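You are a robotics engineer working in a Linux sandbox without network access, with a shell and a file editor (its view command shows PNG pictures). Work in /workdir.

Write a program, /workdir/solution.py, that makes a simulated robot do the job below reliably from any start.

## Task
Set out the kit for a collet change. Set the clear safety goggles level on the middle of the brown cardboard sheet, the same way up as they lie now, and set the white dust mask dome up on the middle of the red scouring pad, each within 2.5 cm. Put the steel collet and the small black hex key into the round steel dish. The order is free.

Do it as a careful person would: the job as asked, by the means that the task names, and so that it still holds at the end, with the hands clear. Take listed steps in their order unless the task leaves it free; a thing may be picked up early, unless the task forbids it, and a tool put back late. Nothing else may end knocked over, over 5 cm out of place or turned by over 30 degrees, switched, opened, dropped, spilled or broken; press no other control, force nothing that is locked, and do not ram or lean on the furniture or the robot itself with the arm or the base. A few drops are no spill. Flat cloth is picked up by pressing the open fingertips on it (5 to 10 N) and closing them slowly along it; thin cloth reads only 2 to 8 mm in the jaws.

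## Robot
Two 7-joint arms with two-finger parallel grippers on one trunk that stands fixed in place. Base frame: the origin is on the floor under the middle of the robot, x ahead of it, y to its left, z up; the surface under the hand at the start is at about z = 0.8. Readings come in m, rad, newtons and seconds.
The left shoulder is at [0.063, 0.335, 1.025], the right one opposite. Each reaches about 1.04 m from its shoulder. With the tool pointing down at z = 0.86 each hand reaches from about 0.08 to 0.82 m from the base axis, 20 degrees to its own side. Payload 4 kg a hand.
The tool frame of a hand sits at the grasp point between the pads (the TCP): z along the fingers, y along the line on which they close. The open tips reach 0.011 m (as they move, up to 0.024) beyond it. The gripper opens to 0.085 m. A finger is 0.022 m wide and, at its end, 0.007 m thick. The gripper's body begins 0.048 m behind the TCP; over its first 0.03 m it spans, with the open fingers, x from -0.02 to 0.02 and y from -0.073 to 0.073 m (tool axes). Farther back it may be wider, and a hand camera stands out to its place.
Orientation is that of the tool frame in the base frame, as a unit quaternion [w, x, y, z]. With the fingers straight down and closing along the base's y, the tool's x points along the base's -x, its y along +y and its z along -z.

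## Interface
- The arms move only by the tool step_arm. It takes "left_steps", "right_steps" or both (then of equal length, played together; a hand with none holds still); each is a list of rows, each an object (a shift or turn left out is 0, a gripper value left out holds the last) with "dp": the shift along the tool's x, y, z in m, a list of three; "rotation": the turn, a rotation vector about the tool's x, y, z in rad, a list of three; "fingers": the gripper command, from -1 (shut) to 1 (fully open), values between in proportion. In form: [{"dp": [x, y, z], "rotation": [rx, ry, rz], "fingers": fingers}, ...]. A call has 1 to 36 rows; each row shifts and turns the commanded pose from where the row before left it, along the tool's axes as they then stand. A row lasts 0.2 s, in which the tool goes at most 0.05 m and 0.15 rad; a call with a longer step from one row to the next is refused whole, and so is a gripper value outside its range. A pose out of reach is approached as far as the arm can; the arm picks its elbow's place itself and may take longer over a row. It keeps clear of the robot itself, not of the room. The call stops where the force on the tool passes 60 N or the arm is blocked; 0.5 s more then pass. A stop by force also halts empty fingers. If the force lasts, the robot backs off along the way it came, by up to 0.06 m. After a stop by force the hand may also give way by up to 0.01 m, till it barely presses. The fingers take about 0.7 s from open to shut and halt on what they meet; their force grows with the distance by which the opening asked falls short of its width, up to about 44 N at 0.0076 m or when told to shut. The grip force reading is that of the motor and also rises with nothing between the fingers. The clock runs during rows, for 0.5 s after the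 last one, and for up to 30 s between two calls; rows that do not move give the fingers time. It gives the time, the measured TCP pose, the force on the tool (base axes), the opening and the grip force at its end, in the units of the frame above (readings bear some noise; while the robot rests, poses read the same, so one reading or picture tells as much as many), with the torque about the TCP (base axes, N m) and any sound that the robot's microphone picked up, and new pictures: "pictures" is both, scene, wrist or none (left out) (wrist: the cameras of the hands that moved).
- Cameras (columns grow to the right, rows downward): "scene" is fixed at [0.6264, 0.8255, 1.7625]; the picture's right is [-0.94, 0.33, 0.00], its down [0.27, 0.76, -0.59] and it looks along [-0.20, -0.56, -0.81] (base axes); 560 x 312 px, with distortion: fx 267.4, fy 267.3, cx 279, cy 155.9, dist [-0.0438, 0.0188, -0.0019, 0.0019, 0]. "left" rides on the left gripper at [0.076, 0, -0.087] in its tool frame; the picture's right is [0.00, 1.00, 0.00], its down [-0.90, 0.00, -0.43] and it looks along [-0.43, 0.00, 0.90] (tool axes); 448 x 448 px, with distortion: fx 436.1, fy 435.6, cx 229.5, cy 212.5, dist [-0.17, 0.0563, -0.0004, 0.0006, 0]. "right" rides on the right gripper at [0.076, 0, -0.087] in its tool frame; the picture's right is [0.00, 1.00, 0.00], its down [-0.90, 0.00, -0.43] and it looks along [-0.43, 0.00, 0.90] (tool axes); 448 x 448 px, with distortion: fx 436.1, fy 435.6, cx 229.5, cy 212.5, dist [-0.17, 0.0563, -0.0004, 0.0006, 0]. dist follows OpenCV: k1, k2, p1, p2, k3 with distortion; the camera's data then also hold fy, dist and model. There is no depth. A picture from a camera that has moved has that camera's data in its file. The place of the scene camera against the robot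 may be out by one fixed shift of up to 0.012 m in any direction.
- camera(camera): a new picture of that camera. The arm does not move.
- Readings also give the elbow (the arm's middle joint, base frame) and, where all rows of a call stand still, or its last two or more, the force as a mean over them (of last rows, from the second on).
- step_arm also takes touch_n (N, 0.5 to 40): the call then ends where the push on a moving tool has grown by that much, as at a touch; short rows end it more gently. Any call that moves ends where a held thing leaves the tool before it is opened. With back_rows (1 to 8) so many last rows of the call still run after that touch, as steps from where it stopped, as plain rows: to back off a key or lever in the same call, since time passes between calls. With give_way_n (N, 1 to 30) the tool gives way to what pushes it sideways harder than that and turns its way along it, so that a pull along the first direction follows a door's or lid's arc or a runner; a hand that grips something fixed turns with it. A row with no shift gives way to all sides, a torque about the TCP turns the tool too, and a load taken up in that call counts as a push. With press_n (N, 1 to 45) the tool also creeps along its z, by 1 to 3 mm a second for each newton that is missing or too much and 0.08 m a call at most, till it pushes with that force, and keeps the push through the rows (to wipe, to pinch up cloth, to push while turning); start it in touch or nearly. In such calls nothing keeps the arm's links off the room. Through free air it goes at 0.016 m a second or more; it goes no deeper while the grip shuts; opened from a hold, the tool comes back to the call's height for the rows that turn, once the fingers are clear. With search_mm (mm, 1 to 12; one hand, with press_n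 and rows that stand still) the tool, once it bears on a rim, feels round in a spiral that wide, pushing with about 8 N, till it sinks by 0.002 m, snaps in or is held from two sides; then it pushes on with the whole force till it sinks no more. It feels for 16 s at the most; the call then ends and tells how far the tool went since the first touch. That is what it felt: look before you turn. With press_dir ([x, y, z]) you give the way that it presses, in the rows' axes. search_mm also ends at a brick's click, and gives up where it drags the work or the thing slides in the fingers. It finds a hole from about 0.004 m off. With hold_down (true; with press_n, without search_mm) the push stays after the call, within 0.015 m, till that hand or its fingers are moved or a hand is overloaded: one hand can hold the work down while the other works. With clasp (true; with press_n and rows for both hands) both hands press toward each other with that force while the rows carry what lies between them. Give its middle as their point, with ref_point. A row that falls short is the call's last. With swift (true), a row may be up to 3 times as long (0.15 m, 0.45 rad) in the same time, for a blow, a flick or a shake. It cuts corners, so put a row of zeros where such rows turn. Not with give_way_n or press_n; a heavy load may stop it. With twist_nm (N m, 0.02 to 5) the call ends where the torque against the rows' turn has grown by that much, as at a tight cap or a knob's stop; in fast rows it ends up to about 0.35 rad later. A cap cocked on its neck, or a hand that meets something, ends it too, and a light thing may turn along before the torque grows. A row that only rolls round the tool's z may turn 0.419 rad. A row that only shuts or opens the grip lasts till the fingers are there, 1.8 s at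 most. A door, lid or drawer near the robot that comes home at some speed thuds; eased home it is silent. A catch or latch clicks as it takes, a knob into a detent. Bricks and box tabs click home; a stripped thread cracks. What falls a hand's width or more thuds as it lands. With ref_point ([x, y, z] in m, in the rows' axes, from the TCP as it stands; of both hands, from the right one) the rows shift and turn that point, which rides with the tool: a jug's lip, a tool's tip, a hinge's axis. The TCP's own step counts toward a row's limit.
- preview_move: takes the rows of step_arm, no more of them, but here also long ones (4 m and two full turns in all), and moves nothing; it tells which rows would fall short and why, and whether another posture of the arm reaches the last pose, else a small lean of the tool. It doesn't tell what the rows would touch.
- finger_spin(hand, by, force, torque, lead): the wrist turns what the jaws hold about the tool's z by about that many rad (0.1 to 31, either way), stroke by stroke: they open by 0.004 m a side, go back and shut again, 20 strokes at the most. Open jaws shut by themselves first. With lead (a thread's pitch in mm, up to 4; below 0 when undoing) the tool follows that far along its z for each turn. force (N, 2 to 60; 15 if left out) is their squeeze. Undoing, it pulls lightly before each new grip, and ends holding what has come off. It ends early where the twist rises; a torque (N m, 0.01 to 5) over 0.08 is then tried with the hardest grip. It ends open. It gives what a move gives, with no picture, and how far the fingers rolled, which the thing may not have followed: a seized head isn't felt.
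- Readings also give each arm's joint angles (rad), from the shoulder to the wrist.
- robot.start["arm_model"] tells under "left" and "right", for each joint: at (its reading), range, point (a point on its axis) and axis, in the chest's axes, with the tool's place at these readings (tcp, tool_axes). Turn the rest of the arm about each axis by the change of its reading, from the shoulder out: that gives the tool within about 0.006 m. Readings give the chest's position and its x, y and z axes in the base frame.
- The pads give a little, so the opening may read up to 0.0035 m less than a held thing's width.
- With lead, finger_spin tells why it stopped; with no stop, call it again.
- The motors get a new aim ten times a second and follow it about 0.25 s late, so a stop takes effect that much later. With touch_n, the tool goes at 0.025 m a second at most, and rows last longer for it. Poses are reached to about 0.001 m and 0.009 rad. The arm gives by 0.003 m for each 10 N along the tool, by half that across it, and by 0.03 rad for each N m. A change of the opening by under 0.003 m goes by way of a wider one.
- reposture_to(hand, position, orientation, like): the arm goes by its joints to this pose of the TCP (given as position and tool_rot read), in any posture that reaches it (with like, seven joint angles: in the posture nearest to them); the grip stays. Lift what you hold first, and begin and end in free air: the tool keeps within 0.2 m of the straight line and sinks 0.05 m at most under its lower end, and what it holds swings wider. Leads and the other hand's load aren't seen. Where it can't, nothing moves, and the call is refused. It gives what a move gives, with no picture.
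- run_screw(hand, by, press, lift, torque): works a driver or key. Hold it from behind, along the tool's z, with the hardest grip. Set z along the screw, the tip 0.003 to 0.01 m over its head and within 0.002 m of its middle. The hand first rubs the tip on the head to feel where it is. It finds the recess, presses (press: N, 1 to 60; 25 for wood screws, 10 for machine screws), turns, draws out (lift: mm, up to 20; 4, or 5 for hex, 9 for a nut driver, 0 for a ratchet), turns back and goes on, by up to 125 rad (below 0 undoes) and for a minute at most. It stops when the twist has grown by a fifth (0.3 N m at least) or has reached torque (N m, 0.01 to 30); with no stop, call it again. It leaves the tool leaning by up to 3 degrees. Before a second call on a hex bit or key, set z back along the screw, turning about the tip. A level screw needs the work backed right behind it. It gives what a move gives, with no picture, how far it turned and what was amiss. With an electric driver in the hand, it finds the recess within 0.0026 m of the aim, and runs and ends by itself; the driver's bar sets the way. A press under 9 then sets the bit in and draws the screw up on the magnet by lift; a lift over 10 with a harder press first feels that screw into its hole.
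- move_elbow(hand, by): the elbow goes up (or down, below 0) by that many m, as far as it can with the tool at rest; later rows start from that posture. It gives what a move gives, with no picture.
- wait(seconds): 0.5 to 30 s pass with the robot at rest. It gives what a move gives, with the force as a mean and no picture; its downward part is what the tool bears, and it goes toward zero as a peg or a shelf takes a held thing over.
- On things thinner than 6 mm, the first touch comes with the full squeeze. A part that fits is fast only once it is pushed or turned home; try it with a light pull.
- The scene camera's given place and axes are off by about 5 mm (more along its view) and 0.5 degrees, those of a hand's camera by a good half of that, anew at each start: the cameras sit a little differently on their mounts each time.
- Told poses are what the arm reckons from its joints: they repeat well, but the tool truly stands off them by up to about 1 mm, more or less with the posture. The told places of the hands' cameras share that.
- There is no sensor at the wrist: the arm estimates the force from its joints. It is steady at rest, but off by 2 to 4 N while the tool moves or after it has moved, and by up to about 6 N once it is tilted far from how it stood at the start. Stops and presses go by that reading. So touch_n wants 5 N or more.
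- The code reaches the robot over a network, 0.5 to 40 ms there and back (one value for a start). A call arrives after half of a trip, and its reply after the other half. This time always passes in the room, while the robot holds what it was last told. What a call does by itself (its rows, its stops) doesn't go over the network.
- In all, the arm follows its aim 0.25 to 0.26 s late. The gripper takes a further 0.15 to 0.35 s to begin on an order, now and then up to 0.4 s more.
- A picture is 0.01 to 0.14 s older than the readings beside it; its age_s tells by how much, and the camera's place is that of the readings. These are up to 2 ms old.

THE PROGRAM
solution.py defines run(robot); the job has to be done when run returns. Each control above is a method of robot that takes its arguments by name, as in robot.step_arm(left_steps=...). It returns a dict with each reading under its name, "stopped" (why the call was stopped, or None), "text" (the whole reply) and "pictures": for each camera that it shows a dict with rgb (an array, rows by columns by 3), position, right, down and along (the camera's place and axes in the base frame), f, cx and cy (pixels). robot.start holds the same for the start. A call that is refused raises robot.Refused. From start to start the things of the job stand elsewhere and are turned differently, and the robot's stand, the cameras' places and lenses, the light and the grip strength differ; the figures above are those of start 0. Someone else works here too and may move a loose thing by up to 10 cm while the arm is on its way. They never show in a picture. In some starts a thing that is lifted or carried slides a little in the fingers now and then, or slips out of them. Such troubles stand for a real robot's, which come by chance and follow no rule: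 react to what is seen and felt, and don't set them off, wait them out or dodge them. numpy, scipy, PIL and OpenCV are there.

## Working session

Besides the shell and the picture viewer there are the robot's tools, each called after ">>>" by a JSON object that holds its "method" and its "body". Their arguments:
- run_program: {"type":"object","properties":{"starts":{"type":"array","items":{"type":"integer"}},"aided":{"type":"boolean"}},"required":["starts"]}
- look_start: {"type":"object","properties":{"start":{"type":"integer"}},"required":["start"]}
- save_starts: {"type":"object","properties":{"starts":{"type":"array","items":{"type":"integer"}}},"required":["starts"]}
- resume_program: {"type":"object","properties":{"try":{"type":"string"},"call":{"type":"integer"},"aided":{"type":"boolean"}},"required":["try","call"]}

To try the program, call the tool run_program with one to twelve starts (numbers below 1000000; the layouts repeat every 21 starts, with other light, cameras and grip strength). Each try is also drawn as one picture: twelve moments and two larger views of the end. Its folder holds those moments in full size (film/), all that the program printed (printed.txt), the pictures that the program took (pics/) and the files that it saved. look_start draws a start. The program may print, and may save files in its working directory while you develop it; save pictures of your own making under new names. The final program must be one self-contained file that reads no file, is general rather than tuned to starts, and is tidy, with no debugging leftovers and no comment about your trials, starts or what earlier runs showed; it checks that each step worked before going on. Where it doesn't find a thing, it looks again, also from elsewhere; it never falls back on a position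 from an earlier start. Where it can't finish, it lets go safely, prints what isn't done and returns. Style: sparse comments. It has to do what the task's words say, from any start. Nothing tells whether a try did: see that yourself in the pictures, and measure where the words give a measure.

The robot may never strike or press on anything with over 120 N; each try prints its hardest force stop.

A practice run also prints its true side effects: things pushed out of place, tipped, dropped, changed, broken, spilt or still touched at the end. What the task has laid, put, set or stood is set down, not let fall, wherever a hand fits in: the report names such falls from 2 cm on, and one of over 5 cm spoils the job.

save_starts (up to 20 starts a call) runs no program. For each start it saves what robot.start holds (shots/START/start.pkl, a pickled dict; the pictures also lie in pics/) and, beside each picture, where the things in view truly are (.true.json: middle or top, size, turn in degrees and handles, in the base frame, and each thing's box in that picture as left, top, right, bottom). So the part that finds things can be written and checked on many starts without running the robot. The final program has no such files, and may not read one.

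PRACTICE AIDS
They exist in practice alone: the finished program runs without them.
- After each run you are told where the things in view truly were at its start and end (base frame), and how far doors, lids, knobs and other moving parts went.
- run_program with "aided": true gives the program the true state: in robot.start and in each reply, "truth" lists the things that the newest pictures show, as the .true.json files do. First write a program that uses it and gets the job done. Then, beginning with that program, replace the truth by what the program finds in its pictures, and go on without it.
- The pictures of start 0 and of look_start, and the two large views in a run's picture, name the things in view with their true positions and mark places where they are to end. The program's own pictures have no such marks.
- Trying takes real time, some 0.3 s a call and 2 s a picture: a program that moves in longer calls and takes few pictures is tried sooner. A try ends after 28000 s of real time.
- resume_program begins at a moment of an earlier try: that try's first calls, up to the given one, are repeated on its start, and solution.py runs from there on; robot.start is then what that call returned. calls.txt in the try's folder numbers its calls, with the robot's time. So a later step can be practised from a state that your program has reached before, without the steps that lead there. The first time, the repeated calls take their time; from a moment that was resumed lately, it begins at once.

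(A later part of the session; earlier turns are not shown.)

```bash
cd /workdir; sed -n 800,1279p solution.py
```

```text
def level_rests(held, place, height):
    return [at_height(held.name, Pose(place, held.rest.yaw + turn, held.rest.lean, held.rest.roll), height)
            for turn in range(0, 360, 15)]


# ---------------------------------------------------------------- the job

FINDERS = {"goggles": find_goggles, "mask": find_mask, "key": find_key, "collet": find_collet}
LEAST_SCORE = {"console": 0.15, "dish": 0.52, "mask": 0.58, "collet": 0.66, "key": 0.73, "goggles": 0.6,
               "pad": 0.35, "sheet": 0.5, "brush": 0.4}
VIEW_DISTANCE = {"mask": 0.28, "key": 0.24, "collet": 0.22, "goggles": 0.34, "dish": 0.27, "pad": 0.32, "sheet": 0.43}


class Job:
    def __init__(self, robot):
        self.left, self.right = self.hands = Hand(robot, "left"), Hand(robot, "right")
        self.troubles = (Setback, robot.Refused)
        self.things = {}
        self.held = None
        self.doubted = np.zeros(3)
        self.vantages = cycle([(-0.25, 0, 0.32, 0), (-0.2, 0.07, 0.27, 15), (-0.19, -0.04, 0.3, 70)])
        self.random, self.variety = np.random.default_rng(0), 0.0

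    def hand_for(self, name):
        return self.left if name in ("goggles", "sheet") else self.right

    def others(self, *names):
        return {name: pose for name, pose in self.things.items() if name not in names}

    def bench(self, area=(-np.inf, np.inf)):
        button = self.things["console"].at[:2]
        return np.maximum(area[0], button + [-0.3, -0.28]), np.minimum(area[1], button + [-0.024, 1.15])

    def in_dish(self, place):
        return "dish" in self.things and apart(place, self.things["dish"].at) < 0.034

    def level(self, place):
        for name in ("pad", "sheet"):
            if name in self.things and distance_to(name, self.things[name], above(place, 0)) < 0:
                return SLABS[name][2]
        return DISH_FLOOR[1] if self.in_dish(place) else 0.0

    def is_done(self, name):
        thing, target = self.things[name], self.things[TARGETS[name]]
        if TARGETS[name] == "dish":
            return self.in_dish(thing.at) and lowest(name, thing) < 0.028
        return apart(thing.at, target.at) < 0.015

    # ------------------------------------------------------------ moving

    def route(self, hand, start, goal, step):
        """Poses along the straight way that rise over whatever is in it; a load stays low."""
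        path, body = [start] + start.steps_to(goal, step, 8), hand.body()
        things = dict(self.things, hollow=self.things["dish"]) if "dish" in self.things else self.things
        snug = ("dish", "hollow", "key") if self.held and self.held.name == "collet" else ()
        enough = np.clip(min(room(things, pose.world(body), snug) for pose in (start, goal)) - 0.05, 0.1, 0.7)
        bottoms = np.array([hand.load_height(pose) for pose in path])
        sinks = bottoms - bottoms[[0, -1]].min()
        path = [pose.moved(-sink * UP) for pose, sink in zip(path, sinks)]
        lifts = np.r_[np.arange(0, 0.06, 0.003), np.arange(0.06, 0.26, 0.015)]
        rooms = np.array([room(things, pose.world(body) + lifts[:, None, None] * UP, snug) for pose in path])
        lacks = np.maximum.accumulate(np.clip(1 - rooms[:, ::-1] / enough, 0, 2), 1)[:, ::-1]
        needs = lifts[np.argmin(lifts + (0.4 if len(hand.load) else 4) * lacks ** 2, 1)]
        needs[[0, -1]] = sinks[[0, -1]]
        index = np.arange(len(path))
        rises = (needs - step * np.maximum(np.abs(index[:, None] - index) - 1, 0)).max(1)
        return [pose.moved(rise * UP) for pose, rise in zip(path, rises)]

    def detour(self, hand, goal):
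        """The stops that keep a load low and over free bench, with room for the hand to turn."""
        body, things = hand.body(), self.others("pad", "sheet")
        low = goal.moved((hand.load_height(hand.pose) - hand.load_height(goal)) * UP)
        ways = [[goal]]
        for x, y, _ in goal.at + revolve([(0.11, 0), (0.18, 0)], 16):
            turn = [Pose((x, y, pose.at[2]), *pose.angles) for pose in (hand.pose, low)]
            if all(room(self.things, pose.world(body)) > 0.6 for pose in turn):
                ways.append(turn + [goal])

        def hazard(stops):
            path = [pose.moved(-hand.load_height(pose) * UP) for pose in hand.path(stops, 0.02, 15)]
            fallen = np.array([pose.world(hand.load) for pose in path])
            cramped = np.clip(1 - clearance(things, fallen).min(1) / 0.025, 0, 1)
            near_edge = np.maximum(1 + box_distance(fallen.mean(1)[:, :2], *self.bench()) / 0.09, 0)
            blocked = room(things, np.array([pose.world(body) for pose in path]) + hand.load_height(goal) * UP) < 0.3
            return (0.2 + cramped + 2 * near_edge ** 2 + 15 * blocked).sum()

        return next((stops for stops in sorted(ways, key=hazard) if hand.reaches(*stops)), [goal])

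    def travel(self, hand, goal):
        self.make_way(hand, goal)
        stops, step = (self.detour(hand, goal), 0.02) if len(hand.load) else ([goal], 0.035)
        legs = [self.route(hand, a, b, step) for a, b in zip([hand.pose] + stops, stops)]
        hand.move(*sum(legs, []), goal, step=1.42 * step)

    def make_way(self, hand, goal):
        other = self.left if hand is self.right else self.right
        if other.sign * (other.pose.at[1] - goal.at[1]) < 0.33:
            y = other.sign * max(0.35, other.sign * goal.at[1] + 0.38)
            self.travel(other, other.overhead((0.42, y, 1.1), swing=30))

    def choose(self, hand, options, failure):
        """The cheapest option, each a cost, poses and further details, whose poses the arm can follow."""
        for option in sorted(options, key=lambda option: option[0] + self.variety * self.random.random())[:20]:
            if option[0] < 2 and hand.reaches(*option[1]):
                return option[1:]
        raise Setback(failure)

    # ------------------------------------------------------------ looking

    def match(self, name, groups, area):
        """The score and pose of the best match for a thing in groups of views."""
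        if name in SLABS:
            guest = {"pad": "mask", "sheet": "goggles"}.get(name)
            pose = self.right.pose @ self.held.hold if self.held else self.things.get(guest)
            return find_slab(sum(groups, []), area, name, pose and pose.world(SHAPES[guest]))
        if name not in FINDERS:
            return (find_console if name == "console" else find_dish)(sum(groups, []), area)
        score, pose = self.search(FINDERS[name], groups, area)
        if name == "collet" and score < 0.8:
            solids = self.others("collet", "key", "pad", "sheet")
            finder = partial(find_lying_collet, is_free=lambda spots: clearance(solids, spots) > 0.007)
            fit, lying = self.search(finder, groups, area)
            if score < max(0.68, fit + 0.08):
                return best([(score, pose), (fit + 0.16, lying)])
        return score, pose

    def search(self, finder, groups, area):
        score, pose, views = best((*finder(views, area), views) for views in groups)
        if pose and self.level(pose.at):
            return finder(views, around(pose.at, 0.05), self.level(pose.at))
        return score, pose

    def detect(self, name, groups, area):
        score, pose = self.match(name, groups, area)
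        if score > LEAST_SCORE[name]:
            self.things[name] = pose
        return score > LEAST_SCORE[name]

    def locate_console(self):
        for x, y in ((0.4, -0.33), (0.38, -0.22), (0.38, -0.45), (0.5, -0.33)):
            self.right.move(self.right.overhead((x, y, 1.15)))
            if self.detect("console", [[self.right.look()]], (np.array([0.4, -0.7]), np.array([0.9, 0.0]))):
                return
        raise Setback("the console isn't in sight")

    def survey(self):
        """Look over the whole bench for what is missing, each time from other places."""
        ahead, aside, height, swing = next(self.vantages)
        groups = []
        for hand, y in ((self.right, -0.18), (self.left, 0.85), (self.left, 0.63), (self.left, 0.39),
                        (self.right, -0.01), (self.right, 0.17)):
            self.travel(hand, hand.overhead(self.things["console"].at + [ahead, y + aside, height], -5, swing))
            groups.append(hand.look_twice(SIDESTEP * hand.pose.axes[:, 1]))
        for name in ("dish", "mask", "goggles", "pad", "sheet", "brush", "collet", "key"):
            if name not in self.things:
                self.detect(name, groups, self.bench(self.hand_for(name).range))
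        return groups

    def view(self, hand, thing, distance, slant=19, twice=True):
        """Pictures of a thing from over the bench; the step between them goes across it, to show its height."""
        sidestep = SIDESTEP * heading(thing.yaw + 90) * twice
        screens = {name: self.things[name] for name in ("dish", "brush") if name in self.things}
        body, middle = hand.body(), self.things["console"].at[0] - 0.175
        options = []
        for yaw, lean, farther in product(range(0, 360, 15), (0, 8, 16), (0, 0.05, 0.1)):
            eye = Pose(thing.at, yaw, lean + slant).world((distance + farther) * UP)
            pose = hand.unwound(Pose(eye - sidestep / 2, yaw, lean).slid(-EYE))
            swept = np.vstack([pose.world(body), pose.world(body) + sidestep])
            cost = 4 * (1 - room(self.things, swept)) + hand.strain(pose) + lean / 200 + farther
            cost += 5 * max(0, abs(eye[0] - middle) - 0.085)
            cost += 0.6 * (1 - room(screens, np.linspace(above(thing.at, 0.015), eye)).clip(0))
            options.append((cost, [pose, pose.moved(sidestep)]))
        (pose, _), = self.choose(hand, options, "there is no free place to look from")
        self.travel(hand, pose)
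        return hand.look_twice(sidestep) if twice else [hand.look()]

    def look_closely(self, hand, name, guess):
        small = name in ("key", "collet")
        for _ in range(3):
            views = self.view(hand, guess, VIEW_DISTANCE[name], twice=small or name == "dish")
            if not self.detect(name, [views], self.bench(around(guess.at, 0.1))):
                return False
            if small and "brush" in self.things and apart(guess.at, self.things["brush"].at) < 0.07:
                self.detect("brush", [views], around(self.things["brush"].at, 0.03))
            thing = self.things[name]
            askew = name == "key" and abs(heading(guess.yaw) @ heading(thing.yaw)) < 0.6
            if apart(guess.at, thing.at) < 0.03 and not askew:
                return True
            guess = thing
        return False

    def follow_leads(self, hand, name, groups, area):
        """Look closely at the likeliest places in wider views, one after the other."""
        for _ in range(3):
            score, lead = self.match(name, groups, area)
            if score < 0.65 * LEAST_SCORE[name]:
                return False
            if self.look_closely(hand, name, lead):
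                return True
            for view in sum(groups, []):
                view.hide(lead.at + revolve([(0.025, 0)]))
        return False

    def inspect(self, hand, name):
        """Get a close look at a thing: where it was, else near there, else anywhere on the bench."""
        if name in self.things:
            last = self.things[name]
            if self.look_closely(hand, name, last):
                return
            if self.follow_leads(hand, name, [self.view(hand, last, 0.4, 24)], self.bench(around(last.at, 0.2))):
                return
        if not self.follow_leads(hand, name, self.survey(), self.bench(hand.range)):
            self.things.pop(name, None)
            raise Setback(f"can't find the {name}")

    # ------------------------------------------------------------ planning

    def settings(self, hand, held, rests, shifts, hover):
        """Options for setting down, each with the hand's pose above the place and on it."""
        name, to_hand = held.name, held.hold.inverse()
        body = np.vstack([hand_points(held.width + JAWS[name].release), held.hold.world(SHAPES[name])])
        things = self.others(name, "pad", "sheet")
        options = []
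        for rest in rests:
            down = hand.unwound(rest @ to_hand)
            cost = hand.strain(down) + abs(down.roll) / 200 + max(0, abs(down.yaw - held.yaw) - 60) / 400
            if cost > 1:
                continue
            flatter = Pose(rest.at, rest.yaw, rest.lean / 2, rest.roll) if name == "key" else rest
            over = at_height(name, flatter, hover) @ to_hand
            over = over.with_yaw(down.yaw + wrap(over.yaw - down.yaw))
            swept = np.vstack([pose.world(body) for pose in [over] + over.steps_to(down, 0.017, 30)])
            rooms = room(things, swept + shifts[:, None], snug=("dish", "key", "collet"))
            if name == "collet" and "key" in things:
                key = things["key"].world(SHAPES["key"])
                rooms = np.minimum(rooms, 0.3 + distance_to(name, rest, key - shifts[:, None]).min(1) / 0.005)
            costs = np.where(rooms > 0.15, 0.7 * (1 - rooms) + 30 * shifts[:, 2], np.inf)
            shift = shifts[np.argmin(costs)]
            options.append((cost + costs.min(), [over.moved(shift), down.moved(shift)]))
        return options

    def settings_on_target(self, hand, held):
        name, target = held.name, self.things[TARGETS[held.name]]
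        shifts = np.zeros((1, 3))
        if name == "key":
            return self.settings(hand, held, key_rests(target, held.rest.roll), shifts, HOVER[name])
        if name == "collet":
            shifts = lattice(*[np.arange(-0.021, 0.022, 0.003)] * 2, [0])
            order = np.abs(np.linalg.norm(shifts, axis=1) - 0.013)
            if "key" in self.things and self.in_dish(self.things["key"].at):
                axes = target.at + shifts[:, None] + lattice([0], [0], [0.01, 0.02, 0.03])
                gaps = distance_to("key", self.things["key"], axes).min(1)
                order = np.linalg.norm(shifts, axis=1) - 5 * np.minimum(gaps, 0.018)
            shifts = shifts[np.argsort(order)[:14]]
            if not is_upright(held.rest):
                shifts = np.vstack([shifts + height * UP for height in (0, 0.01, 0.018, 0.028)])
        return self.settings(hand, held, level_rests(held, target.at, self.level(target.at)), shifts, HOVER[name])

    def settings_aside(self, hand, held):
        """On a free spot of the bench nearby, from where the thing can be grasped anew."""
        spots = self.things["console"].at + lattice(np.arange(-0.23, -0.08, 0.01), np.arange(-0.2, 0.9, 0.01), [0.005])
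        gaps = np.minimum(clearance(self.things, spots), 0.09)
        spot = spots[np.argmax(gaps - 0.1 * np.linalg.norm(spots - hand.pose.at, axis=1))]
        if held.name == "key":
            held = held._replace(rest=Pose(spot, held.rest.yaw, 0, held.rest.roll))
        return self.settings(hand, held, level_rests(held, spot, 0.002), np.zeros((1, 3)), LIFT[held.name])

    def grasp_options(self, hand, name):
        """Grasps that have room, rated also by how well the thing can be set down from them."""
        thing, things = self.things[name], self.others(name, "pad", "sheet")
        free = []
        for grasp, width, cost in grasps(name, thing):
            grasp = hand.unwound(grasp)
            start = grasp.slid((0.045 if name == "goggles" else 0.032) * UP)
            for slack in (1, 0.5):
                opening = width + slack * JAWS[name].approach
                swept = [pose.world(hand_points(opening)) for pose in (grasp, start, grasp.moved(0.02 * UP))]
                share = room(things, np.vstack(swept))
                if share > 0.15:
                    cost += 0.7 * (2 - share - slack) + hand.strain(grasp)
                    free.append((cost, [start, grasp], width, opening))
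                    break
        options, setting_costs = [], {}
        for cost, poses, width, opening in sorted(free, key=lambda option: option[0]):
            if sum(option[0] < cost + 0.2 for option in options) > 3:
                break
            hold = poses[1].inverse() @ thing
            kind = (*hold.at.round(3), poses[1].lean, poses[1].yaw // 60)
            if kind not in setting_costs:
                settings = self.settings_on_target(hand, Held(name, hold, width, thing, poses[1].yaw))
                setting_costs[kind] = min([1.6] + [option[0] for option in settings])
            options.append((cost / 2 + setting_costs[kind] / 3, poses, width, opening))
        return options

    def drag_options(self, hand, name):
        """Ways to press on a thing with the shut fingertips and draw it to where it has more room."""
        thing, things = self.things[name], self.others(name, "pad", "sheet")
        points = thing.world(SHAPES[name])
        pulls = revolve([(0.04, 0)], 24)
        outside = box_distance((thing.at + pulls)[:, :2], *self.bench())
        pulls = pulls[outside <= max(outside.min(), -0.02)]
        pull = max(pulls, key=lambda pull: sum(clearance(things, points + t * pull).min() / t for t in (0.3, 0.6, 1)))
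        spots = points[2::4] if name == "key" else [[*thing.at[:2], points[:, 2].max()]]
        contacts = [(0, 0), (0, 0.008), (0, -0.008), (20, 0.013), (36, 0.013)]
        options = []
        for spot, yaw, (lean, x) in product(spots, range(0, 360, 20), contacts):
            press = hand.unwound(Pose(spot, yaw, lean).slid((x, 0, tip_reach(0))))
            poses = [press.slid(0.03 * UP), press, press.moved(pull)]
            share = room(things, np.vstack([pose.world(hand_points(0)) for pose in poses]))
            if share > 0.05:
                options.append((0.7 * (1 - share) + hand.strain(press) + lean / 100 + 20 * abs(x), poses))
        return options

    # ------------------------------------------------------------ handling

    def confirm(self, hand, name):
        """A last look before the grasp; gives the small correction that it calls for."""
        before, view = self.things[name], hand.look()
        if name in ("key", "goggles"):
            score, pose = (follow_key if name == "key" else follow_goggles)(view, before)
        else:
            finder = FINDERS[name] if is_upright(before) else find_lying_collet
            score, pose = finder([view], around(before.at, 0.015), self.level(before.at))
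        least_score, most_shift = {"key": (0.6, 0.009), "collet": (0.4, 0.005)}.get(name, (0.4, 0.009))
        if score > least_score and apart(pose.at, before.at) < most_shift:
            return pose.at - before.at
        # From so near, the hand can shade a thing or be mirrored in it; a place seen twice from afar is trusted.
        if apart(before.at, self.doubted) < 0.008:
            return np.zeros(3)
        self.doubted = before.at
        raise Setback(f"the {name} isn't seen where it was")

    def check_hold(self, hand):
        name, _, width = self.held[:3]
        if hand.squeeze < 3:
            hand.settle()
        if hand.squeeze < 3 or abs(hand.opening - width) > JAWS[name].tolerance:
            raise Setback(f"the fingers don't hold the {name}")

    def carry(self, hand, held):
        self.held, hand.load = held, held.hold.world(SHAPES[held.name])

    def key_has_slid(self, hand, view):
        held = self.held
        score, hold = find_held_key(view, hand.pose, held.hold)
        if score < 0.55 or np.abs(hold.world(SHAPES["key"]) - hand.load).max() < 0.004:
            return False
        self.carry(hand, held._replace(hold=hold, rest=Pose(held.rest.at, held.rest.yaw, 0, hold.roll)))
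        return True

    def drag(self, hand, name):
        (start, press, end), = self.choose(hand, self.drag_options(hand, name), f"the {name} is out of reach")
        hand.grip(0)
        self.travel(hand, start)
        if hand.feel(press.moved(-0.006 * UP)) < 0.014:
            hand.stroke(end.at - press.at)
        hand.withdraw(0)

    def pick(self, hand, name, options):
        (start, grasp), width, opening = self.choose(hand, options, f"the {name} is out of reach")
        hand.grip(opening)
        glance = 20 * np.sign(start.local(self.things[name].at)[1]) if name == "goggles" else 0
        self.travel(hand, Pose(start.at, start.yaw, start.lean, glance))
        shift = self.confirm(hand, name)
        thing, grasp = self.things[name].moved(shift), grasp.moved(shift)
        hand.move(start.moved(shift))
        by_touch = {"key": 0.0006, "mask": 0.001}.get(name, 0) if not thing.lean else 0
        if hand.feel(grasp.moved(-0.009 * UP) if by_touch else grasp) > (0.015 if by_touch else 0.004):
            raise Setback(f"the fingers met something over the {name}")
        if by_touch:
            hand.move(hand.pose.moved(by_touch * UP))
        hand.grip(width + JAWS[name].grip)
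        del self.things[name]
        self.carry(hand, Held(name, hand.pose.inverse() @ thing, width, thing, grasp.yaw))
        self.check_hold(hand)
        self.held = self.held._replace(width=max(width, round(hand.opening, 3)))
        bottom = lowest(name, thing)
        height = max(LIFT[name] + max(bottom, 0), HOVER[name] * any(map(self.in_dish, thing.world(SHAPES[name]))))
        hand.move(hand.pose.moved((height - bottom) * UP), step=0.007)
        self.check_hold(hand)
        if name == "key":
            self.key_has_slid(hand, hand.look())

    def hover(self, hand, options):
        (over, down), = self.choose(hand, options, f"there is no room to set down the {self.held.name}")
        self.travel(hand, over)
        self.check_hold(hand)
        return down

    def place(self, hand):
        name, target = self.held.name, TARGETS[self.held.name]
        for _ in range(3):
            down = self.hover(hand, self.settings_on_target(hand, self.held))
            if target == "sheet":
                break
            expected, view = self.things[target].at, hand.look()
            if name == "collet":
                view.hide(hand.pose.world(hand.load))
            score, found = self.match(target, [[view]], around(expected, 0.03))
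            if score < 0.35:
                raise Setback(f"the {target} moved")
            if apart(expected, found.at) > 0.009:
                self.things[target] = found
            elif not (name == "key" and self.key_has_slid(hand, view)):
                break
        if hand.feel(down.moved((0 if name == "key" else -0.002) * UP)) > (0.015 if target == "dish" else 0.028):
            raise Setback(f"the {name} met something on the way down")
        self.release(hand)

    def release(self, hand):
        name, hold, width = self.held[:3]
        thing = hand.pose @ hold
        self.things[name] = at_height(name, thing, self.level(thing.at))
        self.held, hand.load = None, np.empty((0, 3))
        hand.withdraw(max(width, hand.opening) + JAWS[name].release)

    def transfer(self, hand, name):
        options = self.grasp_options(hand, name)
        if options or TARGETS[name] != "dish":
            self.pick(hand, name, options)
            self.place(hand)
        else:
            self.drag(hand, name)

    def recover(self, hand):
        """Leave the hand empty, open and clear of the bench."""
        if self.held:
            with suppress(*self.troubles):
                self.check_hold(hand)
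                hand.feel(self.hover(hand, self.settings_aside(hand, self.held)))
            with suppress(*self.troubles):
                self.check_hold(hand)
                hand.feel(hand.pose.moved(-lowest(self.held.name, hand.pose @ self.held.hold) * UP))
            self.release(hand)
        elif hand.opening < OPEN - 0.002:
            hand.withdraw(hand.opening)

    def deliver(self, name, attempts):
        """Bring a thing to its place, until a fresh look shows it there."""
        hand, target = self.hand_for(name), TARGETS[name]
        for attempt in range(attempts + 1):
            self.variety = 0.15 if attempt > 1 else 0.0
            try:
                if name == "collet" and attempt and "key" in self.things:
                    self.look_closely(hand, "key", self.things["key"])
                for thing in (target, name) if target == "dish" else (name, target):
                    self.inspect(hand, thing)
                if self.is_done(name):
                    return True
                if attempt < attempts:
                    self.transfer(hand, name)
            except self.troubles as trouble:
                print(trouble)
                with suppress(*self.troubles):
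                    self.recover(hand)
        return False

    def run(self):
        done = set()
        try:
            for hand in self.hands:
                hand.go_home()
            self.locate_console()
            for name in TARGETS:
                self.deliver(name, 7)
            for name in reversed(TARGETS):
                if self.deliver(name, 3):
                    done.add(name)
            for hand in self.hands:
                self.travel(hand, hand.overhead((0.4, 0.33 * hand.sign, 1.12), swing=30))
        except self.troubles as trouble:
            print(trouble)
        for name, target in TARGETS.items():
            if name not in done:
                print(f"Not done: the {name} isn't seen {'in' if target == 'dish' else 'on'} the {target}.")


def run(robot):
    Job(robot).run()
```

>>> {"method": "run_program", "body": {"starts": [115]}}

```text
start 115: the program ran to its end; ended at 240 s after 202 calls; force stops 0; side effects: none; picture: runs/023_start115/film.png
truly, at the start (base frame, m): safety goggles middle [0.475, 0.282, 0.837], turned -90.0 degrees; cardboard sheet middle [0.503, 0.689, 0.802], turned -92.0 degrees; dust mask middle [0.559, -0.099, 0.832], turned 33.0 degrees; scouring pad middle [0.475, 0.102, 0.805], turned -90.0 degrees; steel collet middle [0.6, 0.022, 0.821], turned 138.0 degrees; weighing dish middle [0.39, -0.125, 0.82], turned -167.0 degrees; four millimetre hex key middle [0.367, -0.322, 0.802], turned -82.0 degrees; green start button middle [0.636, -0.235, 0.85], slid to -0.0 (shut 0.0, open 0.004); nail brush middle [0.445, -0.368, 0.817], turned -90.0 degrees; console emergency stop middle [0.619, -0.45, 0.935], slid to 0.0 (shut 0.0, open 0.008); cell light switch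 middle [0.632, -0.406, 0.852], turned to 90.0 degrees (shut 0.0, open 90.0)
truly, at the end (base frame, m): safety goggles middle [0.504, 0.688, 0.842], turned -90.0 degrees; cardboard sheet middle [0.503, 0.689, 0.802], turned -92.0 degrees; dust mask middle [0.472, 0.104, 0.84], turned 33.0 degrees; scouring pad middle [0.475, 0.102, 0.804], turned -90.0 degrees; steel collet middle [0.375, -0.124, 0.825], turned 137.0 degrees; weighing dish middle [0.39, -0.124, 0.82], turned -167.0 degrees; four millimetre hex key middle [0.391, -0.135, 0.827], turned -80.0 degrees; nail brush middle [0.445, -0.368, 0.817], turned -90.0 degrees; console emergency stop middle [0.619, -0.45, 0.935], slid to 0.0 (shut 0.0, open 0.008); blue count clear button middle [0.636, -0.335, 0.85], slid to -0.0 (shut 0.0, open 0.004); black stop button middle [0.636, -0.285, 0.85], slid to -0.0 (shut 0.0, open 0.004); cell light switch middle [0.632, -0.406, 0.852], turned to 90.0 degrees (shut 0.0, open 90.0); green start button middle [0.636, -0.235, 0.85], slid to -0.0 (shut 0.0, open 0.004); main switch middle [0.631, -0.481, 0.852], turned to 90.0 degrees (shut 0.0, open 90.0)
truly, parts that move: green start button slides from 0 (shut) to 4 (open) mm: -0 at the start, -0 to -0 on the way, -0 at the end; console emergency stop slides from 0 (shut) to 8 (open) mm: 0 at the start, 0 to 0 on the way, 0 at the end; cell light switch turns from 0 (shut) to 90 (open) degrees: 90 at the start, 90 to 90 on the way, 90 at the end; main switch turns from 0 (shut) to 90 (open) degrees: 90 at the start, 90 to 90 on the way, 90 at the end; blue count clear button slides from 0 (shut) to 4 (open) mm: -0 at the start, -0 to -0 on the way, -0 at the end; black stop button slides from 0 (shut) to 4 (open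) mm: -0 at the start, -0 to -0 on the way, -0 at the end; jaws drawer slides from 0 (shut) to 420 (open) mm: 0 at the start, 0 to 0 on the way, 0 at the end; collets drawer slides from 0 (shut) to 420 (open) mm: 0 at the start, 0 to 0 on the way, 0 at the end
```

```bash
cd /workdir; cat runs/023_start115/printed.txt; ls runs/023_start115 runs/023_start115/film
```

```text
runs/023_start115:
calls.txt
film
film.png
pics
printed.txt
solution.py

runs/023_start115/film:
00_0s.png
01_18s.png
02_31s.png
03_59s.png
04_83s.png
05_100s.png
06_115s.png
07_138s.png
08_162s.png
09_190s.png
10_213s.png
11_240s.png
```

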